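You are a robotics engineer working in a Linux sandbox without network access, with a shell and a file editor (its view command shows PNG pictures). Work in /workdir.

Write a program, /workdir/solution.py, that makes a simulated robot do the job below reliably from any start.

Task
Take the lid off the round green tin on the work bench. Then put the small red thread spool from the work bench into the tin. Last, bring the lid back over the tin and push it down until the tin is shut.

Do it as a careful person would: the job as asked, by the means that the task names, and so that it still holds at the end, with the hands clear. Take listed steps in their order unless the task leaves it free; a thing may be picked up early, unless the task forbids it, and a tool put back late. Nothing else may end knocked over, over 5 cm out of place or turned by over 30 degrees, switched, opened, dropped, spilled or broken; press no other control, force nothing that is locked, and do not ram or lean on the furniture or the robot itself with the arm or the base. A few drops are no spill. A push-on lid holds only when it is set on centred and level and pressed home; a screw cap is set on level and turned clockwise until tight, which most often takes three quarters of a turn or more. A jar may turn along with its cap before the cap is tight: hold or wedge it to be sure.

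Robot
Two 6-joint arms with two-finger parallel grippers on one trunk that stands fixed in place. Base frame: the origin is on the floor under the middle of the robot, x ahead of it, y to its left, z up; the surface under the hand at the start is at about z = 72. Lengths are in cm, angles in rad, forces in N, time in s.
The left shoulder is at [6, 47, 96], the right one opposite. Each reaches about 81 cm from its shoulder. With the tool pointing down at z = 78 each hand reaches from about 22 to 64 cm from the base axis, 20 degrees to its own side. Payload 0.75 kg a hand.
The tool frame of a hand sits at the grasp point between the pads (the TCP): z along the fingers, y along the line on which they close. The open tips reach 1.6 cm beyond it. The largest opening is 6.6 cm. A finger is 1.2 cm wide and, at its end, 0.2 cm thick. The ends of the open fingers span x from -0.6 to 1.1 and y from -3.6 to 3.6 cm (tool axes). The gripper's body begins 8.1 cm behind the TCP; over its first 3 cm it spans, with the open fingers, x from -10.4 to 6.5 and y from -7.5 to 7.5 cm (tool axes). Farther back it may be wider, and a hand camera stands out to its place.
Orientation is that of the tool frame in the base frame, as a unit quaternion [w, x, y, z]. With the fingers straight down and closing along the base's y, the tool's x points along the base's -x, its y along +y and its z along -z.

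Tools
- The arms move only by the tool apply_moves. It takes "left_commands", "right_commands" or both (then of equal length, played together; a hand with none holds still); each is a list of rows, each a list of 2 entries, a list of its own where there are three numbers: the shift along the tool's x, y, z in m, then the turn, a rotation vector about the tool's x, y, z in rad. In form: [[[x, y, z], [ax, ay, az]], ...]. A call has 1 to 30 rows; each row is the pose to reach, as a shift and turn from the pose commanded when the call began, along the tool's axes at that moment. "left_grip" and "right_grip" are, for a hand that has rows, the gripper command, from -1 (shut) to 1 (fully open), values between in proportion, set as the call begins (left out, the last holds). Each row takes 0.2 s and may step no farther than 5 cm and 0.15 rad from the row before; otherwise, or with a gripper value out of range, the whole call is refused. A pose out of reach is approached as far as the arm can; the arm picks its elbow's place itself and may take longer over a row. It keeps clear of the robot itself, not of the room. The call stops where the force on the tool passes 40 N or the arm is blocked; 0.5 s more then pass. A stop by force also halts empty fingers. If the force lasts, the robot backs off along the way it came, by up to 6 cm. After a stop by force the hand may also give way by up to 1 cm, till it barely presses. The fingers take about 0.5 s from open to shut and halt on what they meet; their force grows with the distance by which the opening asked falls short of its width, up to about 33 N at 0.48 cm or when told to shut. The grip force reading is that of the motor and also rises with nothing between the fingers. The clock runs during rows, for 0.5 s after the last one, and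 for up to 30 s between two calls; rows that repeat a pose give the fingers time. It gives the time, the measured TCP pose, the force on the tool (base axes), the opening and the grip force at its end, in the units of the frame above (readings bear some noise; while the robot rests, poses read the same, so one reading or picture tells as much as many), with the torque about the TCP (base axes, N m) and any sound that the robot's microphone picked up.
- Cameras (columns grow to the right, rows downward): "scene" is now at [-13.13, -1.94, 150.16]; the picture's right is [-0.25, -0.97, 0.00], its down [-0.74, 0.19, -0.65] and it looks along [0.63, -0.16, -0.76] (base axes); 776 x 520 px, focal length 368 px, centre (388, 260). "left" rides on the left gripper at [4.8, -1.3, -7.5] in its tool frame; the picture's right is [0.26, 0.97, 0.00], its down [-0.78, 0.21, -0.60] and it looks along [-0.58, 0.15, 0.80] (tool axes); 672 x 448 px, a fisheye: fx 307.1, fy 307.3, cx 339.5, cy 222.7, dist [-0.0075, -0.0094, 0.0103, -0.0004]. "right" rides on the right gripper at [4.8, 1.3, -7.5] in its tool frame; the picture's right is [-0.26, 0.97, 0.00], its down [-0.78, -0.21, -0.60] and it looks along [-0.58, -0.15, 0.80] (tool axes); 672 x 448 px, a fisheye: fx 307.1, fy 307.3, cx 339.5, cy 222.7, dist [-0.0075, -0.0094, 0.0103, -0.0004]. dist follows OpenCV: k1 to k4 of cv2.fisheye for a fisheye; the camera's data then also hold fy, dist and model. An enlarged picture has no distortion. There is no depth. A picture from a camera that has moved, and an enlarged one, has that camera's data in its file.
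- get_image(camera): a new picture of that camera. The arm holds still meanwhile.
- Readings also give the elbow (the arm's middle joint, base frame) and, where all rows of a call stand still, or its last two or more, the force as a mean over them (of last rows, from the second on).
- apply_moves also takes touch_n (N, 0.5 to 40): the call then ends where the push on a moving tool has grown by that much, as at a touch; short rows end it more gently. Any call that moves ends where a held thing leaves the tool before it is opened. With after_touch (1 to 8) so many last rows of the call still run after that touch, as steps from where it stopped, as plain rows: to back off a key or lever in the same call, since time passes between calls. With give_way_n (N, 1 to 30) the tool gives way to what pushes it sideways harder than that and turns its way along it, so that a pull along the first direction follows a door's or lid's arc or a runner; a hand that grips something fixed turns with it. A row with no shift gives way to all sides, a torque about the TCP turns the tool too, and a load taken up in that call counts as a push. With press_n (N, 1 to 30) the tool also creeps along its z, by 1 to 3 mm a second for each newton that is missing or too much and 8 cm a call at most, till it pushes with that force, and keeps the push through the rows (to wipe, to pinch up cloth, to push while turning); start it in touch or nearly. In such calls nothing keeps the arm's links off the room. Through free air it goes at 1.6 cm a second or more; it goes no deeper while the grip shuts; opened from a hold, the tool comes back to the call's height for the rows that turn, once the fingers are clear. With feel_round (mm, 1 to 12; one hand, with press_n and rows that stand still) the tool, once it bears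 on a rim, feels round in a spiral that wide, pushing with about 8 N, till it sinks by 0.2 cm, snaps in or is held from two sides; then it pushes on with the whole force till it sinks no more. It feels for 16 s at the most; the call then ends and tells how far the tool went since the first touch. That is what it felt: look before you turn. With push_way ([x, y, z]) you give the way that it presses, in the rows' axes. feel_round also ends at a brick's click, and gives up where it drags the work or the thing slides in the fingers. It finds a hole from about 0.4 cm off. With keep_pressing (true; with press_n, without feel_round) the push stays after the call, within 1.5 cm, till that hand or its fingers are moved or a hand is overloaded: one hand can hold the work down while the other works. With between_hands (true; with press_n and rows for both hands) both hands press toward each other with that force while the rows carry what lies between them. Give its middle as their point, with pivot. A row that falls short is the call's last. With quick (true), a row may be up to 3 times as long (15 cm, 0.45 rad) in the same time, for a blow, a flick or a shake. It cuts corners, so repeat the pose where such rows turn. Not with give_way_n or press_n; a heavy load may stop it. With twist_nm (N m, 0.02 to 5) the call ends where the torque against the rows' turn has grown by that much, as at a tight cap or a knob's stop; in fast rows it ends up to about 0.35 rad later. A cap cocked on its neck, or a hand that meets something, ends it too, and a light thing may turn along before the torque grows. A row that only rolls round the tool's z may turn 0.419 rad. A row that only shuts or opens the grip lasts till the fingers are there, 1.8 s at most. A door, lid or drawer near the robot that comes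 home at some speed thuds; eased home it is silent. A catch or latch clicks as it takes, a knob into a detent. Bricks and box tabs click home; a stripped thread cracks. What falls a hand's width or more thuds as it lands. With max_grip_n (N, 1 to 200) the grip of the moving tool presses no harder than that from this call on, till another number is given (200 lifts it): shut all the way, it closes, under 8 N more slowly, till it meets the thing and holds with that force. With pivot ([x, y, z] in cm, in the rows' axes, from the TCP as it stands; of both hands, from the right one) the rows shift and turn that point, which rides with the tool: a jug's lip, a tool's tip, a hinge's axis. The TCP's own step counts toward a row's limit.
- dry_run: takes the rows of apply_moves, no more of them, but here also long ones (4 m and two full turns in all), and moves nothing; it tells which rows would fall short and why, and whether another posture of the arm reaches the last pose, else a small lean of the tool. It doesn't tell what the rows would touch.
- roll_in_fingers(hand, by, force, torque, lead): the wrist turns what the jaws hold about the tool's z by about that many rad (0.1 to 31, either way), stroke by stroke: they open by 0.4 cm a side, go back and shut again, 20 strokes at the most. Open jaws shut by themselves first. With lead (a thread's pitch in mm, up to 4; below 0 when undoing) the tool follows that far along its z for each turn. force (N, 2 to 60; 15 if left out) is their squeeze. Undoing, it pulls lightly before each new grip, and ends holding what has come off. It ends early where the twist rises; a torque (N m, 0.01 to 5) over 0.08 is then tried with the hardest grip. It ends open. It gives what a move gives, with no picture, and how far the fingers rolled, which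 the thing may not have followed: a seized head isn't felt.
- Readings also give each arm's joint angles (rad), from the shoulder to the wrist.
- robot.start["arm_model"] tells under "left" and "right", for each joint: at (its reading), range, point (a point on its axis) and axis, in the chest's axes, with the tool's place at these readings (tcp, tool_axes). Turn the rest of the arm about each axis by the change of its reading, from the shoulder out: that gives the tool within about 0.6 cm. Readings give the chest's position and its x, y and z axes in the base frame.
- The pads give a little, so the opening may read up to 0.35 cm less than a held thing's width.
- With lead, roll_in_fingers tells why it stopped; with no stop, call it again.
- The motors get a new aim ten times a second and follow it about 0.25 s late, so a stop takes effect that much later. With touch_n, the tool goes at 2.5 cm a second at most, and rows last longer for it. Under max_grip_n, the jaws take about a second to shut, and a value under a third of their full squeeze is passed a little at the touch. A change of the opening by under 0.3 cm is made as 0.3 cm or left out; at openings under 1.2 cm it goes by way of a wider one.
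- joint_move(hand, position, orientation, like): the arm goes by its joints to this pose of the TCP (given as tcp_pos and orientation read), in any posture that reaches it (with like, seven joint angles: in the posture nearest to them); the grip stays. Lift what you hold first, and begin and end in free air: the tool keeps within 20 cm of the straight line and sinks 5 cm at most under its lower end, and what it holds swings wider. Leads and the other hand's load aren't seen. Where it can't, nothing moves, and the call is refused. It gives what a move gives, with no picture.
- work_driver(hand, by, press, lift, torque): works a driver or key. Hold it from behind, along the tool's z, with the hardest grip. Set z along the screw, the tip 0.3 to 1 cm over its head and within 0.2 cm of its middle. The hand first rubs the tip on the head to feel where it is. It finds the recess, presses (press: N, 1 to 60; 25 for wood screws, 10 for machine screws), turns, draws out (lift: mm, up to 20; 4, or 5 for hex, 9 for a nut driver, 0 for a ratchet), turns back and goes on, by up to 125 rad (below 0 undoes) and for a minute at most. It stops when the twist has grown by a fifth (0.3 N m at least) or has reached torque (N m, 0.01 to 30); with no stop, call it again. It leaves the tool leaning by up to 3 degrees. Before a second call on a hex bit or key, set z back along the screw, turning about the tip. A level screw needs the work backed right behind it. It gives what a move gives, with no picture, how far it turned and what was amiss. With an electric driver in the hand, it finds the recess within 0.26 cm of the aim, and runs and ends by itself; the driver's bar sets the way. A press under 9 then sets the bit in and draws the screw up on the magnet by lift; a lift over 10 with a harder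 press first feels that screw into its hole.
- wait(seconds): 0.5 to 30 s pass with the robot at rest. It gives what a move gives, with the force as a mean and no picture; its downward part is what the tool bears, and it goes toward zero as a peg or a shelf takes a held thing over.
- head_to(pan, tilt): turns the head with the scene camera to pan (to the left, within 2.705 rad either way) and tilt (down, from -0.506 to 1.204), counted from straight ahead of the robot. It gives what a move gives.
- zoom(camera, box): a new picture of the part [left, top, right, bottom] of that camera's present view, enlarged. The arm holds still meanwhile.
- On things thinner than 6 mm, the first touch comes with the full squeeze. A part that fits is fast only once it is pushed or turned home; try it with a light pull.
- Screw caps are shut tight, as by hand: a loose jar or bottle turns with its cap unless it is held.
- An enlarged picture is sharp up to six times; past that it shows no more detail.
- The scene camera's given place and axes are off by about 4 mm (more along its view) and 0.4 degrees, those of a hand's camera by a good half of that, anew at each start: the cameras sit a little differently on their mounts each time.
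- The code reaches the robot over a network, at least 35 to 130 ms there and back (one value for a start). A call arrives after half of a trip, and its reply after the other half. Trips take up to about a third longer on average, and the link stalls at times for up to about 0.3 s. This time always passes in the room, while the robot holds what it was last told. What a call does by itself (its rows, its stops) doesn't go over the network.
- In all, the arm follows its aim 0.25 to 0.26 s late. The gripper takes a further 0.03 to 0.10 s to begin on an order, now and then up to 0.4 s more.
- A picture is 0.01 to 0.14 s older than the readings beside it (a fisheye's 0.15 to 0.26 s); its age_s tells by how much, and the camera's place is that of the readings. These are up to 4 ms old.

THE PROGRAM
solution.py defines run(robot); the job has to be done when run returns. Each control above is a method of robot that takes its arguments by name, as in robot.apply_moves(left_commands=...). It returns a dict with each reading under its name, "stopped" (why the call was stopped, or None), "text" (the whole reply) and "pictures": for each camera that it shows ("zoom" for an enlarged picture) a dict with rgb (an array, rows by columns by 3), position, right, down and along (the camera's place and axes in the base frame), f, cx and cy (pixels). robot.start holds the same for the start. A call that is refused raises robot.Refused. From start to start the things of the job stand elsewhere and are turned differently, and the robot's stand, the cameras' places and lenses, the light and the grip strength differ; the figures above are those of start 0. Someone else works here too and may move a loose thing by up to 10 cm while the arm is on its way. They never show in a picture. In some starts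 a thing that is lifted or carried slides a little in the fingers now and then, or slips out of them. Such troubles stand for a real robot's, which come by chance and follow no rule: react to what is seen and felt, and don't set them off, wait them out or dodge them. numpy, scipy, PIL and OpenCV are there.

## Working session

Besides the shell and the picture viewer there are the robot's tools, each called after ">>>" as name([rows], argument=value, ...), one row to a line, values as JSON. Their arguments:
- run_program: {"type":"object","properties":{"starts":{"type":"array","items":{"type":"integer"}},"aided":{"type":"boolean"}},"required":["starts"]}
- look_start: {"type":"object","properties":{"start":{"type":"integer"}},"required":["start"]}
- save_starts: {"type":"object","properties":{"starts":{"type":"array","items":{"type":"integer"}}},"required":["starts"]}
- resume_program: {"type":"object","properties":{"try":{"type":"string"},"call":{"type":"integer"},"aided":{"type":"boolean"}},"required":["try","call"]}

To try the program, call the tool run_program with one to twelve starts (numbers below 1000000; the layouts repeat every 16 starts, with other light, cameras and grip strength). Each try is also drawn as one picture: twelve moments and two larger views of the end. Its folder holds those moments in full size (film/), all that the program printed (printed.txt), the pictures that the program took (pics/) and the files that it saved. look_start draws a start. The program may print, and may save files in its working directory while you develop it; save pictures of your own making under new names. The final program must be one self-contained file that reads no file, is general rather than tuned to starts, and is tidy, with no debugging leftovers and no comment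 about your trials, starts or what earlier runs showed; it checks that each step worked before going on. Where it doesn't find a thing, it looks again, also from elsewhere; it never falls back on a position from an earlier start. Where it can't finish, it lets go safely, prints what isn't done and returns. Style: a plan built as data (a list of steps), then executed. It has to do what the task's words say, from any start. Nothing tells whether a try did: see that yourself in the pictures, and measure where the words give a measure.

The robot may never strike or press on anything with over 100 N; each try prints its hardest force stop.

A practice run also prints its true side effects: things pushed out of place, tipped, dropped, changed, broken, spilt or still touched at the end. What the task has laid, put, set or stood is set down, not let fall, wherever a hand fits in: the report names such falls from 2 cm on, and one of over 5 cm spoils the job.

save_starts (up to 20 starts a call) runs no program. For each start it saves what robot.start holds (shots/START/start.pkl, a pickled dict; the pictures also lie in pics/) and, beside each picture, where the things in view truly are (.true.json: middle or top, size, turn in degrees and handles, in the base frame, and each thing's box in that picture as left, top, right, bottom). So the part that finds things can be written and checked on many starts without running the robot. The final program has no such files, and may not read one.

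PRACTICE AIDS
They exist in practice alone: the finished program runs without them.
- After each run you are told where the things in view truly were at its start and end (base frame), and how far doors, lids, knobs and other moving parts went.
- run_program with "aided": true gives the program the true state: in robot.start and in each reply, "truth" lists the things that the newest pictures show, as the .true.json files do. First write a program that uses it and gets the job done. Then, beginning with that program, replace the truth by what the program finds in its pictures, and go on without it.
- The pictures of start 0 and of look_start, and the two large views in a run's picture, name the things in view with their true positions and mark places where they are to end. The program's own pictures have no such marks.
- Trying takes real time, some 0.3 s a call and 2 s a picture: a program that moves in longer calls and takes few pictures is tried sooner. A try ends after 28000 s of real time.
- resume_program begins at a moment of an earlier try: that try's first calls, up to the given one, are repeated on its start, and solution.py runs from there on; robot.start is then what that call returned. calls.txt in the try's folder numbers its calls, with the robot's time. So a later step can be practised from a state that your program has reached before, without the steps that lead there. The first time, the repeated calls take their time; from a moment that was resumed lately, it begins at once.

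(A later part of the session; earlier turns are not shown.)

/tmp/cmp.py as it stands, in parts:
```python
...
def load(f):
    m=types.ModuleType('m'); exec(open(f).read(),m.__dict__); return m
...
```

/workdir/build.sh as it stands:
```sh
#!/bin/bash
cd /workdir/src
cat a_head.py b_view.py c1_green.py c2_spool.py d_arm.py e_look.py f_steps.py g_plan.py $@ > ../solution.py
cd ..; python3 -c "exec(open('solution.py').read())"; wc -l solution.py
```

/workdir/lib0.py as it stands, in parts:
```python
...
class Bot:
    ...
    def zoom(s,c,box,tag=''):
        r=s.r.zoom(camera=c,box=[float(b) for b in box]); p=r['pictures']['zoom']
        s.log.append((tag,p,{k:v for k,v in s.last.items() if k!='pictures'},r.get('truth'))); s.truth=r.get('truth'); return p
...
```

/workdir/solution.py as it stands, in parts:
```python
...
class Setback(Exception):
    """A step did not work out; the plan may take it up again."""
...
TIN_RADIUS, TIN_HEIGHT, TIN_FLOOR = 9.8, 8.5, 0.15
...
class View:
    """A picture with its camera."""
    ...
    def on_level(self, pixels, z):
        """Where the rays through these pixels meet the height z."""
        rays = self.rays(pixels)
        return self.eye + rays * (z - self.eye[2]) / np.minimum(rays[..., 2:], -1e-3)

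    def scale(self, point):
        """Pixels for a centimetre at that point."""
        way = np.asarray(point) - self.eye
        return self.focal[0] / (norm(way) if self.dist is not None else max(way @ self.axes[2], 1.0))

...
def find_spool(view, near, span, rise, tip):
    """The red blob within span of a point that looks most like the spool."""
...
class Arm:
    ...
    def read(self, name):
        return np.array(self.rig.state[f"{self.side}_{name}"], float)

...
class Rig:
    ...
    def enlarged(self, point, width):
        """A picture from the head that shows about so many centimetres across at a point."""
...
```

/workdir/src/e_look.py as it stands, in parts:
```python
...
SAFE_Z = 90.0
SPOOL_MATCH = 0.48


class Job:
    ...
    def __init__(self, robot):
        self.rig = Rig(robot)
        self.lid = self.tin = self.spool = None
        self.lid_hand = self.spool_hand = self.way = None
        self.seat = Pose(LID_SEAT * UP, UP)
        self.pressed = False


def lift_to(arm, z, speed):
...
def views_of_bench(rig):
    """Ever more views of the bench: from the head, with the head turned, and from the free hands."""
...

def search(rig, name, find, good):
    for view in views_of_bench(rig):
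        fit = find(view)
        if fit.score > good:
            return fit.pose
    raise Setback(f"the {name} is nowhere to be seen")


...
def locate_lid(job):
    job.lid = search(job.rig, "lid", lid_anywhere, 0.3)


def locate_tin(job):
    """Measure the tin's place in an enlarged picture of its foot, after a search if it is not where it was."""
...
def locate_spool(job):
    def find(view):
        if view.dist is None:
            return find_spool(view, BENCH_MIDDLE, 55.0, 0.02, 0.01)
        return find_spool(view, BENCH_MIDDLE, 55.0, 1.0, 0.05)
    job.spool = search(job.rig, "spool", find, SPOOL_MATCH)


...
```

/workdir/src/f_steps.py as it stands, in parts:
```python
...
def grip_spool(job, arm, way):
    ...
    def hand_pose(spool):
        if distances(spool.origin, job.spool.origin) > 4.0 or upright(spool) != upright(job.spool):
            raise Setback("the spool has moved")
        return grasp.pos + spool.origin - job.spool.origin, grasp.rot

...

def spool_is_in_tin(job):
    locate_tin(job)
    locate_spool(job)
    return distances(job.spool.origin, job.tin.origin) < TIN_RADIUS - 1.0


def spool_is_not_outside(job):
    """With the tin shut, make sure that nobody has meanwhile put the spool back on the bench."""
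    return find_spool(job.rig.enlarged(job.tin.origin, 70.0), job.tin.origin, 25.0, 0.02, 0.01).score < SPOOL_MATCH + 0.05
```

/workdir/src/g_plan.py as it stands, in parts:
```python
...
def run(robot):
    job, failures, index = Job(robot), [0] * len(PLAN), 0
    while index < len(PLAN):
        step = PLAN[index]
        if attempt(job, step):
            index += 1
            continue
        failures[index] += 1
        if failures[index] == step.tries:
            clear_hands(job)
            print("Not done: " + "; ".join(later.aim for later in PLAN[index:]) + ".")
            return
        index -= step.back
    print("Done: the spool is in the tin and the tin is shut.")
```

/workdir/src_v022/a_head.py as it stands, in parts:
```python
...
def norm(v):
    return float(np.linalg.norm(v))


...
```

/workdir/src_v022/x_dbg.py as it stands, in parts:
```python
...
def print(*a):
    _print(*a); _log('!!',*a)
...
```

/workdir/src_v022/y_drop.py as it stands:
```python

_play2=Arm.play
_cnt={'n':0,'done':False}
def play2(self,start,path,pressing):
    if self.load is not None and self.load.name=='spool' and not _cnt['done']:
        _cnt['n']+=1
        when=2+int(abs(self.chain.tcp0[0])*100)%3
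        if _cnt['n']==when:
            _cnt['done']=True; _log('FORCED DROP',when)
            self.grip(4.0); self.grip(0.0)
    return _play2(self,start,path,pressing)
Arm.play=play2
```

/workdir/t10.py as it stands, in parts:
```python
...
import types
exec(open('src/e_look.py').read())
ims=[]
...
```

```bash
cd /workdir && for d in runs/023*; do echo $d; grep -E "NEAR|  way|pass_spool|^!!|find_spool scene" $d/dbg.txt | sed -E 's/np.float64//g; s/([0-9]\.[0-9][0-9])[0-9]+/\1/g' | cut -c1-130; done; awk '/== pick_up_spool/{p=1} /has moved/{if(p)exit} p' runs/023_start74/dbg.txt | sed 's/ L\[[^]]*\]\/[0-9]*//; s/ ld \[[^]]*\]//' | cut -c1-180
```

```text
runs/023_start68
  * find_spool scene 0.73 [37.68 32.73 74.15] tilt [-0.22 -0.15] 0.1s
NEAR 90.0 3.6 [40.5   9.48 72.  ] 0.0
  * find_spool scene 0.68 [41.24  9.25 74.15] tilt [-0.3  -0.06] 0.2s
  way left ((0.0, (-1.58)), WayIn(lean=(0.20), height=3.7, short=(0.75)))
  way right ((-2.18, (-3.60)), WayIn(lean=(0.40), height=4.3, short=(0.0)))
  * find_spool scene 0.68 [40.04 -2.7  74.15] tilt [-0.34  0.01] 0.4s
  * find_spool scene 0.0 [61.14 10.42 73.4 ] tilt [-10.62  56.3 ] 0.1s
!! Done: the spool is in the tin and the tin is shut.
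runs/023_start70
  * find_spool scene 0.69 [35.63 18.75 74.15] tilt [-0.25 -0.07] 0.3s
NEAR 115.0 3.6 [33.78  4.1  72.  ] 0.0
  * find_spool scene 0.65 [34.17  3.92 74.15] tilt [-0.3   0.01] 0.1s
  way left ((-0.08, (-2.87)), WayIn(lean=(0.35), height=4.3, short=(0.75)))
  way right ((-2.00, (-0.61)), WayIn(lean=(0.20), height=3.7, short=(0.0)))
-- pass_spool_on
  * find_spool scene 0.64 [29.71  4.67 74.15] tilt [-0.27 -0.02] 0.1s
  way left ((-0.08, (-2.87)), WayIn(lean=(0.35), height=4.3, short=(0.75)))
  way right ((0.0, (-0.22)), WayIn(lean=(0.1), height=3.1, short=(0.0)))
  * find_spool scene 0.64 [39.36 -8.26 74.15] tilt [-0.36  0.08] 0.4s
  * find_spool scene 0.0 [60.28  5.67 73.4 ] tilt [-6.4  56.94] 0.1s
!! Done: the spool is in the tin and the tin is shut.
runs/023_start71
  * find_spool scene 0.7 [37.33 19.4  74.15] tilt [-0.24 -0.09] 0.1s
NEAR 65.0 3.6 [52.38  4.58 72.  ] -2.04
  * find_spool scene 0.67 [52.86  4.65 74.15] tilt [-0.34 -0.02] 0.1s
  way left ((-0.78, (-2.61)), WayIn(lean=(0.40), height=3.1, short=(4.5)))
  way right ((-4.66, (-4.59)), WayIn(lean=(0.40), height=4.3, short=(0.0)))
-- pass_spool_on
  * find_spool scene 0.66 [37.23  4.16 74.15] tilt [-0.33 -0.  ] 0.1s
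  way left ((-0.78, (-2.62)), WayIn(lean=(0.40), height=3.1, short=(4.5)))
  way right ((0.0, (-1.11)), WayIn(lean=(0.20), height=3.7, short=(0.0)))
  * find_spool scene 0.65 [46.93 -7.69 74.15] tilt [-0.36  0.05] 0.1s
  * find_spool scene 0.01 [61.85  5.31 73.4 ] tilt [-5.28 57.05] 0.1s
!! Done: the spool is in the tin and the tin is shut.
runs/023_start72
  * find_spool scene 0.65 [34.94 12.47 74.15] tilt [-0.31 -0.06] 0.2s
NEAR 140.0 3.6 [31.96 -3.05 72.  ] 0.0
!! Trying to test: the spool has moved.
  * find_spool scene 0.63 [30.9   3.63 74.15] tilt [-0.34  0.03] 0.1s
NEAR 140.0 3.6 [31.96 -3.04 72.  ] 0.0
  * find_spool scene 0.64 [32.06 -3.38 74.15] tilt [-0.32  0.06] 0.2s
  way left ((-0.78, (-2.87)), WayIn(lean=(0.40), height=3.1, short=(4.5)))
  way right ((0.0, (-0.05)), WayIn(lean=(0.1), height=3.1, short=(0.0)))
  * find_spool scene 0.65 [ 42.39 -12.26  74.15] tilt [-0.39  0.1 ] 0.3s
  * find_spool scene 0.34 [57.05 -4.21 73.4 ] tilt [42.19 38.77] 0.2s
!! Done: the spool is in the tin and the tin is shut.
runs/023_start74
  * find_spool scene 0.65 [36.67 14.94 74.15] tilt [-0.31 -0.09] 0.4s
NEAR 115.0 2.6 [40.85  0.59 72.  ] 0.0
  * find_spool scene 0.66 [41.05  0.12 74.15] tilt [-0.35  0.04] 0.4s
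  way left ((-0.78, (-3.24)), WayIn(lean=(0.40), height=3.1, short=(4.5)))
  way right ((-1.16, (-0.75)), WayIn(lean=(0.20), height=3.7, short=(0.0)))
-- pass_spool_on
  * find_spool scene 0.64 [36.2   1.68 74.15] tilt [-0.35  0.02] 0.4s
  way left ((-0.78, (-3.24)), WayIn(lean=(0.40), height=3.1, short=(4.5)))
  way right ((0.0, (-0.36)), WayIn(lean=(0.1), height=3.1, short=(0.0)))
!! Trying to put the spool into the tin: the spool has moved.
  * find_spool scene 0.66 [41.17  7.21 74.15] tilt [-0.34 -0.03] 0.4s
  * find_spool scene 0.66 [41.17  7.21 74.15] tilt [-0.33 -0.03] 0.4s
  way left ((-0.78, (-3.24)), WayIn(lean=(0.40), height=3.1, short=(4.5)))
  way right ((-0.22, (-3.06)), WayIn(lean=(0.40), height=4.3, short=(0.0)))
-- pass_spool_on
  * find_spool scene 0.64 [36.4   1.67 74.15] tilt [-0.33  0.02] 0.4s
  way left ((-0.78, (-3.24)), WayIn(lean=(0.40), height=3.1, short=(4.5)))
  way right ((0.0, (-0.39)), WayIn(lean=(0.1), height=3.1, short=(0.0)))
  * find_spool scene 0.66 [ 46.8  -11.24  74.15] tilt [-0.28  0.08] 0.4s
  * find_spool scene 0.04 [60.54  2.96 73.4 ] tilt [-2.2  57.25] 0.1s
!! Done: the spool is in the tin and the tin is shut.
runs/023_start76
  * find_spool scene 0.76 [44.74 21.89 74.15] tilt [-0.2  -0.08] 0.1s
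NEAR 65.0 2.6 [46.69  4.51 72.  ] 0.0
  * find_spool scene 0.71 [46.76  4.66 74.15] tilt [-0.29 -0.02] 0.1s
  way left ((-0.08, (-2.86)), WayIn(lean=(0.35), height=4.3, short=(0.75)))
  way right ((-2.11, (-3.41)), WayIn(lean=(0.40), height=4.3, short=(0.0)))
-- pass_spool_on
  * find_spool scene 0.73 [33.06  8.65 74.15] tilt [-0.22 -0.04] 0.1s
  way left ((-0.08, (-2.86)), WayIn(lean=(0.35), height=4.3, short=(0.75)))
  way right ((0.0, (-1.71)), WayIn(lean=(0.25), height=4.3, short=(0.0)))
  * find_spool scene 0.69 [41.76 -7.05 74.15] tilt [-0.3   0.06] 0.4s
!! Trying to shut the tin: the lid slipped out of the fingers.
  * find_spool scene 0.07 [57.24 11.8  73.4 ] tilt [-11.83  56.06] 0.2s
!! Done: the spool is in the tin and the tin is shut.
== pick_up_spool
  * fit_tin scene 0.91 [ 46.09 -10.65  72.  ] tilt [0. 0.] 0.0s
  * find_spool scene 0.66 [41.05  0.12 74.15] tilt [-0.35  0.04] 0.4s
  way left ((-0.7892450953107795, np.float64(-3.247746429442847)), WayIn(lean=np.float64(0.40000000000000013), height=3.1, short=np.float64(4.5)))
  way right ((-1.163325902539488, np.float64(-0.7599162575780379)), WayIn(lean=np.float64(0.20000000000000004), height=3.7, short=np.float64(0.0)))
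-- pass_spool_on
    60 grip l t 80.1 p [ 29.81  38.33 105.39] F [12 -6  4] o 5.24 T[ 45.3 -10.4  72. ]/0 S[40.2  0.3 74.1]/0
    61 move l t 84.4 p [38.66  6.13 84.07] e [-0.13  0.34 -0.84] F [-11  15   2] o 5.24 T[ 45.3 -10.4  72. ]/0 S[40.2  0.3 74.1]/0
  * fit_spool hand 0.8 [40.34  0.47 73.55] tilt [1.43 1.76] 0.0s
    63 move l t 86.6 p [39.74  1.68 78.77] e [-0.12  0.02 -0.3 ] F [-12  16   3] o 5.24 T[ 45.3 -10.4  72. ]/0 S[40.2  0.3 74.1]/0
  * fit_spool hand 0.78 [40.41  0.59 73.59] tilt [1.81 1.41] 0.0s
    65 move l t 88.3 p [40.46  0.54 74.59] e [-0.03  0.15 -0.24] F [-13  17   5] o 5.24 T[ 45.3 -10.4  72. ]/0 S[40.2  0.3 74.1]/0
  * fit_spool hand 0.81 [40.6   0.58 73.54] tilt [2.54 0.29] 0.0s
    67 nudge l t 89.7 p [40.78  0.22 74.67] e [ 0.08 -0.1   0.08] F [-7  8  0] o 5.24 T[ 45.3 -10.4  72. ]/0 S[40.2  0.3 74.1]/0
    68 grip l t 92.7 p [40.95  0.2  74.67] F [-6  6  1] o 2.08 T[ 45.3 -10.4  72. ]/0 S[40.4  0.3 74.2]/0
    69 move l t 95.0 p [40.8   0.27 85.13] e [-0.15  0.07 -0.47] F [-1  2 -8] o 2.08 T[ 45.3 -10.4  72. ]/0 S[40.3  0.4 84.6]/1
    70 move l t 96.6 p [36.03  2.03 85.72] e [0.03 0.03 0.12] F [ 13 -18  -2] o 2.08 T[ 45.3 -10.4  72. ]/0 S[35.4  2.  85.3]/1
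    71 move l t 99.1 p [36.05  1.93 75.96] e [ 0.05 -0.07  0.09] F [ 1 -3  5] o 2.08 T[ 45.3 -10.4  72. ]/0 S[35.3  1.9 75.5]/1
    72 nudge l t 100.4 p [35.93  2.13 75.19] e [-0.07  0.13 -0.07] F [-8 10  5] o 2.08 T[ 45.3 -10.4  72. ]/0 S[35.2  2.1 74.7]/1
    73 nudge l t 101.6 p [35.95  2.11 74.66] e [-0.05  0.11  0.17] F [-10  14   8] o 2.08 T[ 45.3 -10.4  72. ]/0 S[35.2  2.  74.2]/1
    74 nudge l t 102.9 p [36.23  1.74 74.64] e [ 0.23 -0.26  0.68] F [-2  2  9] o 2.08 T[ 45.3 -10.4  72. ]/0 S[35.4  1.7 74.2]/1
    75 nudge l t 104.7 p [36.    1.99 74.38] e [ 0.   -0.01 -0.26] F [-1  2 11] o 1.98 T[ 45.3 -10.4  72. ]/0 S[35.3  1.8 74.2]/1
    76 relax l t 106.0 p [35.96  2.03 74.38] F [-6  9 -1] o 1.98 T[ 45.3 -10.4  72. ]/0 S[35.3  1.8 74.2]/1
    77 grip l t 107.7 p [35.98  2.03 74.37] F [-6  9 -1] o 5.18 T[ 45.3 -10.4  72. ]/0 S[35.3  1.8 74.1]/0
    78 move l t 110.4 p [35.96  2.24 88.9 ] e [-0.02  0.21 -0.1 ] F [  0   3 -10] o 5.18 T[ 45.3 -10.4  72. ]/0 S[35.3  1.8 74.1]/0
    79 move l t 114.9 p [ 29.77  38.29 105.25] e [-0.26  0.29  0.26] F [ 3 -2 -5] o 5.18 T[ 45.3 -10.4  72. ]/0 S[35.3  1.8 74.1]/0
  * fit_tin scene 0.96 [ 46.09 -10.65  72.  ] tilt [0. 0.] 0.0s
  * find_spool scene 0.64 [36.2   1.68 74.15] tilt [-0.35  0.02] 0.4s
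  way left ((-0.7892450953107741, np.float64(-3.2459381852116493)), WayIn(lean=np.float64(0.40000000000000013), height=3.1, short=np.float64(4.5)))
  way right ((0.0, np.float64(-0.36264419272607673)), WayIn(lean=np.float64(0.1), height=3.1, short=np.float64(0.0)))
    82 grip r t 117.1 p [ 29.83 -38.01 105.37] F [  0   0 -10] o 5.21 T[ 45.3 -10.4  72. ]/0 S[35.3  1.8 74.1]/0
    83 move r t 121.6 p [32.86 -2.03 84.69] e [ 0.09 -0.5  -0.96] F [ -8 -13   2] o 5.21 T[ 45.3 -10.4  72. ]/0 S[35.3  1.8 74.1]/0
  * fit_spool hand 0.68 [35.97  3.21 73.71] tilt [-4.62 -2.  ] 0.0s
    85 move r t 123.8 p [35.74  2.63 78.85] e [ 0.21 -0.17 -0.54] F [-12 -22   2] o 5.21 T[ 45.3 -10.4  72. ]/0 S[40.3  7.3 74.1]/0
  * fit_spool hand 0.0 [39.21  4.78 70.02] tilt [-13.78  -8.22] 0.0s
  * find_spool hand 0.79 [40.79  9.03 73.48] tilt [-2.99 -0.57] 0.1s
```

```bash
cd /workdir && python3 - <<'E'
import re,glob,numpy as np
D=[]
for f in sorted(glob.glob('runs/01[2459]*/dbg.txt')+glob.glob('runs/02*/dbg.txt')):
    S=None
    for l in open(f):
        m=re.search(r'(find|fit)_spool (scene|hand) ([\d.]+) \[([^\]]*)\]',l)
        if not m: continue
        p=np.array(m.group(4).split(),float)
        if m.group(2)=='scene': S=p
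        elif float(m.group(3))>0.45: D.append(np.linalg.norm((p-S)[:2]))
print(np.sort(D).round(1)[-50:],len(D))
E
sed -i 's/job.spool.origin) > 4.0 or upright/job.spool.origin) > 4.5 or upright/' src/f_steps.py; ./build.sh x_dbg.py y_drop.py
```

```text
[ 1.7  1.7  1.7  1.7  1.7  1.7  1.7  1.7  1.8  1.8  1.8  1.8  1.8  1.8
  2.   2.   2.1  2.1  2.2  2.6  4.9  5.   5.2  5.4  5.7  5.8  6.   6.
  6.1  6.7  6.7  6.8  6.8  7.1  7.2  7.3  7.4  7.4  7.5  7.5  7.5  7.7
  7.8  8.2  8.4  8.5  8.5  8.7  9.9 15.5] 306
1381 solution.py
```

>>> run_program(starts=[55,60,58,69,73,78], aided=true)

```text
start 55: the program ran to its end; ended at 695 s after 506 calls; force stops 0; side effects: spool red on the floor; picture: runs/024_start55/film.png
truly, at the start (base frame, cm): biscuit tin middle [46.4, -7.1, 76.2], turned -91.0 degrees; thread spool middle [36.6, 19.6, 74.1], turned 5.0 degrees; lid middle [46.4, -7.1, 80.8], turned -91.0 degrees; long wound shuttle middle [61.4, 15.6, 72.7], turned -90.0 degrees; kitchen scale tare button middle [60.2, -30.9, 73.9], slid to -0.0 (shut 0.0, open 0.2)
truly, at the end (base frame, cm): biscuit tin middle [46.0, -7.3, 76.2], turned -91.0 degrees; lid middle [44.6, -30.5, 73.7], turned -112.0 degrees; kitchen scale tare button middle [60.2, -30.9, 73.9], slid to -0.0 (shut 0.0, open 0.2)
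truly, parts that move: kitchen scale tare button slides from 0 (shut) to 2 (open) mm: -0 at the start, -0 to -0 on the way, -0 at the end; top left pedestal drawer slides from 0 (shut) to 425 (open) mm: 0 at the start, 0 to 0 on the way, 0 at the end; second left pedestal drawer slides from 0 (shut) to 425 (open) mm: 0 at the start, 0 to 0 on the way, 0 at the end; top right pedestal drawer slides from 0 (shut) to 425 (open) mm: 0 at the start, 0 to 0 on the way, 0 at the end; second right pedestal drawer slides from 0 (shut) to 425 (open) mm: 0 at the start, 0 to 0 on the way, 0 at the end
Trying to put the spool into the tin: the spool slipped out of the fingers.
Checking on the step to put the spool into the tin: the spool is nowhere to be seen.
Trying to put the spool into the tin: the spool is nowhere to be seen.
Checking on the step to put the spool into the tin: the spool is nowhere to be seen.
Trying to put the spool into the tin: the spool is nowhere to be seen.
Checking on the step to put the spool into the tin: the spool is nowhere to be seen.
Trying to put the spool into the tin: the spool is nowhere to be seen.
Checking on the step to put the spool into the tin: the spool is nowhere to be seen.
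Trying to put the spool into the tin: the spool is nowhere to be seen.
Checking on the step to put the spool into the tin: the spool is nowhere to be seen.
Trying to put the spool into the tin: the spool is nowhere to be seen.
Checking on the step to put the spool into the tin: the spool is nowhere to be seen.
Trying to put the spool into the tin: the spool is nowhere to be seen.
Checking on the step to put the spool into the tin: the spool is nowhere to be seen.
Trying to put the spool into the tin: the spool is nowhere to be seen.
Checking on the step to put the spool into the tin: the spool is nowhere to be seen.
Not done: put the spool into the tin; shut the tin; see that the spool has stayed inside.

start 60: the program ran to its end; ended at 178 s after 137 calls; force stops 0; side effects: none; picture: runs/024_start60/film.png
truly, at the start (base frame, cm): biscuit tin middle [41.6, -6.5, 76.2], turned -94.0 degrees; thread spool middle [44.8, 22.0, 74.1], turned -17.0 degrees; lid middle [41.6, -6.5, 80.8], turned -94.0 degrees; kitchen scale tare button middle [54.2, -31.0, 73.9], slid to -0.0 (shut 0.0, open 0.2); long wound shuttle middle [57.8, 15.3, 72.7], turned -93.0 degrees
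truly, at the end (base frame, cm): biscuit tin middle [41.8, -6.6, 76.2], turned -94.0 degrees; thread spool middle [41.6, -6.9, 74.5], turned -33.0 degrees; kitchen scale tare button middle [54.2, -31.0, 73.9], slid to -0.0 (shut 0.0, open 0.2); lid middle [41.8, -6.6, 80.8], turned -103.0 degrees
truly, parts that move: kitchen scale tare button slides from 0 (shut) to 2 (open) mm: -0 at the start, -0 to -0 on the way, -0 at the end; top left pedestal drawer slides from 0 (shut) to 425 (open) mm: 0 at the start, 0 to 0 on the way, 0 at the end; second left pedestal drawer slides from 0 (shut) to 425 (open) mm: 0 at the start, 0 to 0 on the way, 0 at the end
Trying to take the lid off the tin: the lid slipped out of the fingers.
Done: the spool is in the tin and the tin is shut.

start 58: the program ran to its end; ended at 203 s after 143 calls; force stops 0; side effects: none; picture: runs/024_start58/film.png
truly, at the start (base frame, cm): biscuit tin middle [45.5, -10.1, 76.2], turned -89.0 degrees; thread spool middle [35.8, 15.0, 74.1], turned -117.0 degrees; lid middle [45.5, -10.1, 80.8], turned -89.0 degrees; long wound shuttle middle [59.4, 13.2, 72.7], turned -87.0 degrees; weaving comb middle [67.6, 10.7, 72.5], turned -96.0 degrees
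truly, at the end (base frame, cm): biscuit tin middle [44.4, -8.9, 76.2], turned -84.0 degrees; thread spool middle [42.0, -4.8, 73.8], turned -143.0 degrees; lid middle [44.4, -8.9, 80.8], turned -87.0 degrees; kitchen scale tare button middle [60.4, -33.3, 73.9], slid to -0.0 (shut 0.0, open 0.2)
truly, parts that move: kitchen scale tare button slides from 0 (shut) to 2 (open) mm: -0 at the start, -0 to -0 on the way, -0 at the end; top left pedestal drawer slides from 0 (shut) to 425 (open) mm: 0 at the start, 0 to 0 on the way, 0 at the end; second left pedestal drawer slides from 0 (shut) to 425 (open) mm: 0 at the start, 0 to 0 on the way, 0 at the end; top right pedestal drawer slides from 0 (shut) to 425 (open) mm: 0 at the start, 0 to 0 on the way, 0 at the end; second right pedestal drawer slides from 0 (shut) to 425 (open) mm: 0 at the start, 0 to 0 on the way, 0 at the end
Trying to put the spool into the tin: the spool slipped out of the fingers.
Done: the spool is in the tin and the tin is shut.

start 69: the program ran to its end; ended at 197 s after 148 calls; force stops 0; side effects: none; picture: runs/024_start69/film.png
truly, at the start (base frame, cm): biscuit tin middle [40.8, -3.9, 76.2], turned -87.0 degrees; thread spool middle [46.3, 19.4, 74.1], turned 44.0 degrees; lid middle [40.8, -3.9, 80.8], turned -87.0 degrees; long wound shuttle middle [53.9, 19.9, 72.7], turned -85.0 degrees; weaving comb middle [62.2, 17.7, 72.5], turned -94.0 degrees
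truly, at the end (base frame, cm): biscuit tin middle [41.0, -4.2, 76.2], turned -87.0 degrees; thread spool middle [40.0, -3.3, 73.8], turned 35.0 degrees; kitchen scale tare button middle [56.5, -26.5, 73.9], slid to -0.0 (shut 0.0, open 0.2); lid middle [41.0, -4.2, 80.8], turned -87.0 degrees; threading hook middle [60.3, 40.2, 72.4], turned -75.0 degrees; long wound shuttle middle [53.9, 19.9, 72.7], turned -85.0 degrees
truly, parts that move: kitchen scale tare button slides from 0 (shut) to 2 (open) mm: -0 at the start, -0 to -0 on the way, -0 at the end; top left pedestal drawer slides from 0 (shut) to 425 (open) mm: 0 at the start, 0 to 0 on the way, 0 at the end; top right pedestal drawer slides from 0 (shut) to 425 (open) mm: 0 at the start, 0 to 0 on the way, 0 at the end; second right pedestal drawer slides from 0 (shut) to 425 (open) mm: 0 at the start, 0 to 0 on the way, 0 at the end
Trying to put the spool into the tin: the spool slipped out of the fingers.
Done: the spool is in the tin and the tin is shut.

start 73: the program ran to its end; ended at 155 s after 118 calls; force stops 0; side effects: none; picture: runs/024_start73/film.png
truly, at the start (base frame, cm): biscuit tin middle [40.9, -0.8, 76.2], turned -87.0 degrees; thread spool middle [29.8, 16.4, 74.1], turned 155.0 degrees; lid middle [40.9, -0.8, 80.8], turned -87.0 degrees; kitchen scale tare button middle [56.4, -23.6, 73.9], slid to -0.0 (shut 0.0, open 0.2); long wound shuttle middle [54.3, 22.8, 72.7], turned -86.0 degrees; kitchen scale middle [64.8, -17.7, 72.9], turned -87.0 degrees; weaving comb middle [62.6, 20.5, 72.5], turned -94.0 degrees
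truly, at the end (base frame, cm): biscuit tin middle [40.5, -0.8, 76.2], turned -87.0 degrees; thread spool middle [39.5, 0.3, 74.5], turned 153.0 degrees; long wound shuttle middle [54.3, 22.8, 72.7], turned -86.0 degrees; kitchen scale tare button middle [56.4, -23.6, 73.9], slid to -0.0 (shut 0.0, open 0.2); threading hook middle [60.9, 43.1, 72.4], turned -75.0 degrees
truly, parts that move: kitchen scale tare button slides from 0 (shut) to 2 (open) mm: -0 at the start, -0 to -0 on the way, -0 at the end; top left pedestal drawer slides from 0 (shut) to 425 (open) mm: 0 at the start, 0 to 0 on the way, 0 at the end; top right pedestal drawer slides from 0 (shut) to 425 (open) mm: 0 at the start, 0 to 0 on the way, 0 at the end; second right pedestal drawer slides from 0 (shut) to 425 (open) mm: 0 at the start, 0 to 0 on the way, 0 at the end
Trying to put the spool into the tin: the spool slipped out of the fingers.
Done: the spool is in the tin and the tin is shut.

start 78: the program ran to its end; ended at 185 s after 139 calls; force stops 0; side effects: none; picture: runs/024_start78/film.png
truly, at the start (base frame, cm): biscuit tin middle [46.5, -7.9, 76.2], turned -84.0 degrees; thread spool middle [46.0, 16.6, 74.1], turned 153.0 degrees; lid middle [46.5, -7.9, 80.8], turned -84.0 degrees
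truly, at the end (base frame, cm): biscuit tin middle [46.5, -8.2, 76.2], turned -84.0 degrees; thread spool middle [45.8, -8.5, 73.8], turned 133.0 degrees; lid middle [46.5, -8.2, 80.8], turned -83.0 degrees
truly, parts that move: kitchen scale tare button slides from 0 (shut) to 2 (open) mm: -0 at the start, -0 to -0 on the way, -0 at the end; top left pedestal drawer slides from 0 (shut) to 425 (open) mm: 0 at the start, 0 to 0 on the way, 0 at the end; top right pedestal drawer slides from 0 (shut) to 425 (open) mm: 0 at the start, 0 to 0 on the way, 0 at the end; second right pedestal drawer slides from 0 (shut) to 425 (open) mm: 0 at the start, 0 to 0 on the way, 0 at the end; second left pedestal drawer slides from 0 (shut) to 425 (open) mm: 0 at the start, 0 to 0 on the way, 0 at the end
Trying to put the spool into the tin: the spool slipped out of the fingers.
Done: the spool is in the tin and the tin is shut.
```

```bash
cd /workdir && sed -i 's/job.spool.origin) > 4.5 or upright/job.spool.origin) > 4.0 or upright/' src/f_steps.py; awk '/FORCED/{p=1} /== locate_lid/{if(p)exit} p' runs/024_start58/dbg.txt | sed -E 's/ L\[[^]]*\]\/[0-9]*//; s/ ld \[[^]]*\]//;s/np.float64//g; s/([0-9]\.[0-9][0-9])[0-9]+/\1/g' | cut -c1-170 | tail -42; tail -12 runs/024_start73/dbg.txt | cut -c1-220
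```

```text
    90 move l t 131.5 p [35.52  1.74 74.23] e [ 0.07  0.08 -0.1 ] F [-11  14   7] o 5.19 T[ 45.2 -10.1  72. ]/0 S[35.3  1.8 73.4]/90
  * fit_spool hand 0.82 [35.61  1.93 73.22] tilt [28.31 49.81] 0.0s
    92 grip l t 135.0 p [35.72  1.48 74.23] F [-8 10  4] o 1.56 T[ 45.2 -10.1  72. ]/0 S[35.8  1.6 73.4]/90
== set_spool_in_tin
    93 move l t 137.2 p [35.49  1.75 84.47] e [-0.23  0.27 -0.26] F [-2  2 -9] o 1.56 T[ 45.2 -10.1  72. ]/0 S[35.7  1.9 83.7]/90
    94 move l t 142.4 p [38.25  0.22 83.98] e [ 0.07 -0.09  0.2 ] F [-11  16   1] o 1.56 T[ 45.2 -10.1  72. ]/0 S[37.7  0.1 83.5]/87
  * fit_tin scene 0.96 [ 45.36 -10.1   72.  ] tilt [0. 0.] 0.0s
  * fit_tin hand 0.58 [45.87 -8.98 71.51] tilt [0. 0.] 0.0s
  * fit_tin hand 0.67 [45.77 -8.99 71.37] tilt [ 2.02 -0.03] 0.0s
  * fit_tin hand 0.58 [45.87 -8.98 71.51] tilt [0. 0.] 0.0s
  * fit_tin hand 0.67 [45.77 -8.99 71.37] tilt [ 2.02 -0.03] 0.0s
  * fit_tin hand 0.58 [45.88 -8.98 71.51] tilt [0. 0.] 0.0s
  * fit_tin hand 0.67 [45.77 -8.99 71.37] tilt [ 2.02 -0.03] 0.0s
  * fit_tin hand 0.58 [45.88 -8.98 71.51] tilt [0. 0.] 0.0s
  * fit_tin hand 0.67 [45.77 -8.99 71.37] tilt [ 2.02 -0.03] 0.0s
  * fit_tin hand 0.58 [45.88 -8.98 71.51] tilt [0. 0.] 0.0s
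  * fit_tin hand 0.67 [45.77 -8.99 71.37] tilt [ 2.02 -0.03] 0.0s
    97 move l t 145.1 p [43.63 -5.07 84.29] e [ 0.17  0.27 -0.12] F [-17  23  -1] o 1.56 T[ 45.2 -10.1  72. ]/0 S[43.1 -5.2 83.8]/88
  * fit_tin scene 0.92 [ 45.36 -10.11  72.  ] tilt [0. 0.] 0.0s
  * fit_tin hand 0.46 [45.51 -9.45 71.74] tilt [0. 0.] 0.0s
  * fit_tin hand 0.76 [45.24 -9.31 71.6 ] tilt [ 2.81 -0.67] 0.0s
  * fit_tin hand 0.46 [45.51 -9.45 71.74] tilt [0. 0.] 0.0s
  * fit_tin hand 0.76 [45.24 -9.31 71.6 ] tilt [ 2.81 -0.67] 0.0s
  * fit_tin hand 0.44 [45.52 -9.45 71.74] tilt [0. 0.] 0.0s
  * fit_tin hand 0.76 [45.24 -9.31 71.6 ] tilt [ 2.81 -0.67] 0.0s
  * fit_tin hand 0.43 [45.52 -9.45 71.74] tilt [0. 0.] 0.0s
  * fit_tin hand 0.76 [45.24 -9.31 71.6 ] tilt [ 2.81 -0.67] 0.0s
  * fit_tin hand 0.43 [45.52 -9.45 71.74] tilt [0. 0.] 0.0s
  * fit_tin hand 0.75 [45.24 -9.31 71.6 ] tilt [ 2.81 -0.67] 0.0s
    100 move l t 147.8 p [43.28 -6.06 75.79] e [ 0.21 -0.33  0.45] F [-4  7  6] o 1.56 T[ 45.2 -10.1  72. ]/0 S[42.6 -6.2 75.3]/87
    101 nudge l t 149.0 p [43.11 -5.75 75.21] e [ 0.04 -0.02  0.26] F [ 5 -6  4] o 1.56 T[45.  -9.9 72. ]/0 S[42.5 -5.9 74.7]/88
    102 nudge l t 150.2 p [43.08 -5.6  74.4 ] e [0.01 0.13 0.03] F [-12  20   8] o 1.56 T[44.9 -9.8 72. ]/0 S[42.4 -5.8 73.9]/88
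    103 nudge l t 151.4 p [43.19 -5.89 74.44] e [ 0.12 -0.16  0.88] F [-8 14 12] o 1.56 T[44.9 -9.8 72. ]/0 S[42.5 -6.  73.9]/87
    104 nudge l t 152.6 p [43.08 -5.76 74.36] e [ 0.01 -0.03 -0.08] F [-5  7 14] o 1.56 T[44.9 -9.8 72. ]/0 S[42.4 -5.9 73.9]/88
    105 relax l t 153.8 p [43.05 -5.74 74.35] F [ 16 -22  -1] o 1.56 T[44.9 -9.8 72. ]/0 S[42.4 -5.9 73.9]/88
    106 grip l t 155.4 p [43.19 -5.71 74.41] F [ 14 -20  -2] o 4.29 T[44.5 -9.3 72. ]/0 S[42.2 -5.2 73.8]/90
    107 move l t 158.0 p [43.07 -5.56 88.14] e [-0.12  0.15 -0.86] F [ 0 -1 -9] o 4.37 T[44.4 -9.  72. ]/0 S[42.  -4.9 73.8]/90
    108 move l t 163.2 p [ 29.9   38.16 105.55] e [-0.13  0.17  0.55] F [11 -6  5] o 4.37 T[44.4 -9.  72. ]/0 S[42.  -4.9 73.8]/90
== spool_is_in_tin
  * fit_tin scene 0.95 [44.54 -8.95 72.  ] tilt [0. 0.] 0.0s
  * find_spool scene 0.72 [42.32 -5.75 73.4 ] tilt [33.07 46.79] 0.1s
== -> True
    112 press r t 147.2 p [41.    0.48 82.95] F [ 0 -2 25] ld [0 0 0 0 0 0] o 4.6 L[40.5  -0.8  79.12]/0 T[40.5 -0.8 72. ]/0 S[39.5  0.3 74.5]/0
    113 move r t 148.7 p [40.53 -0.12 85.08] e [-0.47 -0.6  -3.92] F [-2 -2 -9] ld [  0 -28  -8  -1   6   3] o 4.6 L[40.5  -0.8  79.12]/0 T[40.5 -0.8 72. ]/0 S[39.5  0.3 74.5]/0
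    114 move r t 150.0 p [40.49 -0.23 88.5 ] e [-0.04 -0.11 -0.5 ] F [-1 -2 -9] ld [  0 -21  -8   1   6   5] o 4.6 L[40.5  -0.8  79.12]/0 T[40.5 -0.8 72. ]/0 S[39.5  0.3 74.5]/0
    115 move r t 154.7 p [ 29.79 -38.09 105.33] e [-0.2  -0.09  0.34] F [11  6  4] ld [ 2 -9  2 -4  6  4] o 4.6 L[40.5  -0.8  79.12]/0 T[40.5 -0.8 72. ]/0 S[39.5  0.3 74.5]/0
== tin_is_shut
  * find_lid scene 0.68 [41.   -0.51 79.1 ] tilt [0. 0.] 0.1s
  * fit_tin scene 0.88 [40.86 -0.54 72.  ] tilt [0. 0.] 0.0s
== -> True
== spool_is_not_outside
  * find_spool scene 0.4 [55.06  7.74 73.4 ] tilt [47.11 32.61] 0.1s
== -> True
!! Done: the spool is in the tin and the tin is shut.
```

```bash
cd /workdir && grep -h -A1 "== spool_is_not_outside" runs/*/dbg.txt | grep find_spool | awk '{print $4, $5,$6,$7}' | sort -rn | head -8; echo; grep -h -B1 "  way left" runs/*/dbg.txt | grep find_spool | awk '{print $4, $5,$6,$7}' | sort -n | head -8; echo; grep -h -A2 "== spool_is_in_tin" runs/*/dbg.txt | grep find_spool | awk '{print $4, $5,$6,$7}' | sort -n | awk '$1>0.2' | head -30
```

```text
0.42 [51.48 5.85 73.4
0.41 [56.72 0.78 73.4
0.4 [55.06 7.74 73.4
0.39 [52.99 10.56 73.4
0.36 [53.03 3.85 73.4
0.34 [57.05 -4.21 73.4
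0.23 [58.88 -1.69 73.4
0.23 [58.8 -1.1 73.4]

0.58 [39.39 17.62 73.4
0.61 [38.43 25.64 73.4
0.61 [38.59 25.69 73.4
0.61 [38.82 25.42 73.4
0.61 [38.95 25.43 73.4
0.61 [39.08 25.29 73.4
0.61 [39.83 24.84 73.4
0.62 [39.41 25.1 73.4

0.24 [62.58 22.69 74.15]
0.55 [40.19 0.45 74.15]
0.58 [37.81 1.37 74.15]
0.58 [39.4 17.61 73.4
0.58 [42.2 -7.01 74.15]
0.6 [38.2 25.92 73.4
0.61 [38.43 25.64 73.4
0.61 [38.59 25.68 73.4
0.61 [38.82 25.42 73.4
0.61 [38.95 25.43 73.4
0.61 [39.08 25.29 73.4
0.61 [39.86 24.82 73.4
0.62 [39.12 -3.71 74.15]
0.62 [39.41 25.1 73.4
0.62 [40.35 -8.02 74.15]
0.63 [42.83 -0.12 74.15]
0.63 [43.29 -7.34 74.15]
0.64 [39.36 -8.26 74.15]
0.65 [ 42.22 -12.96
0.65 [ 42.39 -12.26
0.65 [46.93 -7.69 74.15]
0.66 [ 46.8 -11.24
0.66 [30.43 18.03 74.15]
0.66 [37.08 14.66 73.4
0.66 [41.17 7.21 74.15]
0.66 [42.1 -6.83 74.15]
0.67 [37.14 -2.19 74.15]
0.67 [38.32 1.12 74.15]
0.67 [41.04 -3.29 74.15]
0.67 [41.41 -3.03 74.15]
```

```bash
cd /workdir && ./build.sh && cat > /tmp/intin.py <<'E'
import re,glob,json,numpy as np,types,os
from PIL import Image
m=types.ModuleType('m'); exec(open('/workdir/solution.py').read(),m.__dict__)
def view(f):
    d=json.load(open(f[:-4]+'.json')); d['rgb']=np.array(Image.open(f).convert('RGB')); return m.View(d)
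for d in sorted(glob.glob('/workdir/runs/02[234]*')):
    fs=sorted(glob.glob(d+'/pics/*zoom.png'))
    n=[int(os.path.basename(f)[:3]) for f in fs]
    # triple of zooms before the last lid grip
    trip=[i for i in range(len(n)-2) if n[i+2]==n[i]+2 and (i==0 or n[i-1]!=n[i]-1) and i+3<len(n) and n[i+3]!=n[i]+3]
    if not trip: continue
    i=trip[-1]
    a,b=view(fs[i]),view(fs[i+1])
    c=a.on_level(a.size/2,75)
    fa=m.find_spool(a,c,9.8,0.02,0.01); fb=m.find_spool(b,m.BENCH_MIDDLE,55,0.02,0.01)
    fc=m.find_spool(a,c,9.8,0.3,0.01); fd=m.find_spool(b,m.BENCH_MIDDLE,55,0.3,0.01)
    print(d[-11:],round(a.scale(c),1),round(fa.score,2),round(fb.score,2),round(fc.score,2),round(fd.score,2))
E
python3 /tmp/intin.py
```

```text
1297 solution.py
022_start62 18.3 0.73 0.73 0.73 0.74
022_start64 18.5 0.6 0.58 0.6 0.58
022_start65 18.5 0.73 0.71 0.73 0.72
022_start66 18.4 0.7 0.71 0.7 0.71
022_start67 18.4 0.69 0.72 0.69 0.72
023_start68 18.4 0.7 0.68 0.7 0.68
023_start70 18.4 0.67 0.64 0.68 0.64
023_start71 18.4 0.7 0.65 0.7 0.65
023_start72 18.4 0.7 0.65 0.7 0.65
023_start74 18.3 0.7 0.66 0.7 0.67
023_start76 7.7 0.69 0.66 0.69 0.66
024_start58 18.4 0.73 0.72 0.73 0.72
024_start60 18.4 0.62 0.63 0.62 0.64
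024_start69 18.4 0.83 0.81 0.83 0.81
024_start73 18.4 0.63 0.55 0.63 0.55
024_start78 18.5 0.86 0.86 0.86 0.86
```

```bash
cd /workdir && python3 - <<'E'
p='src/f_steps.py'; s=open(p).read()
s=s.replace('''def spool_is_in_tin(job):
    locate_tin(job)
    locate_spool(job)
''','''def spool_is_in_tin(job):
    locate_tin(job)
    if find_spool(job.rig.enlarged(job.tin.origin, 42.0), job.tin.origin, TIN_RADIUS - 1.0, 0.02, 0.01).score > 0.4:
        return True
    locate_spool(job)
''')
s=s.replace("score < SPOOL_MATCH + 0.05","score < 0.6")
open(p,'w').write(s)
p='src/e_look.py'; s=open(p).read()
s=s.replace("SPOOL_MATCH = 0.48\n","").replace("find, SPOOL_MATCH)","find, 0.48)")
s=s.replace('''            return fit.pose
    raise Setback(f"the {name} is nowhere to be seen")''','''            return fit.pose
    job.vain_searches += 1
    raise Setback(f"the {name} is nowhere to be seen")''')
s=s.replace("def search(rig, name, find, good):\n    for view in views_of_bench(rig):","def search(job, name, find, good):\n    for view in views_of_bench(job.rig):").replace("search(job.rig, ","search(job, ")
s=s.replace("        self.pressed = False\n","        self.pressed = False\n        self.vain_searches = 0\n")
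open(p,'w').write(s)
p='src/g_plan.py'; s=open(p).read()
s=s.replace("if failures[index] == step.tries:","if failures[index] == step.tries or job.vain_searches >= 3:")
open(p,'w').write(s)
E
./build.sh x_dbg.py; grep -n "search(" solution.py
```

```text
1372 solution.py
719:def search(job, name, find, good):
739:    job.lid = search(job, "lid", lid_anywhere, 0.3)
750:        job.tin = search(job, "tin", lambda view: find_tin(view, BENCH_MIDDLE, 45.0, job.lid), 0.45)
759:    job.spool = search(job, "spool", find, 0.48)
```

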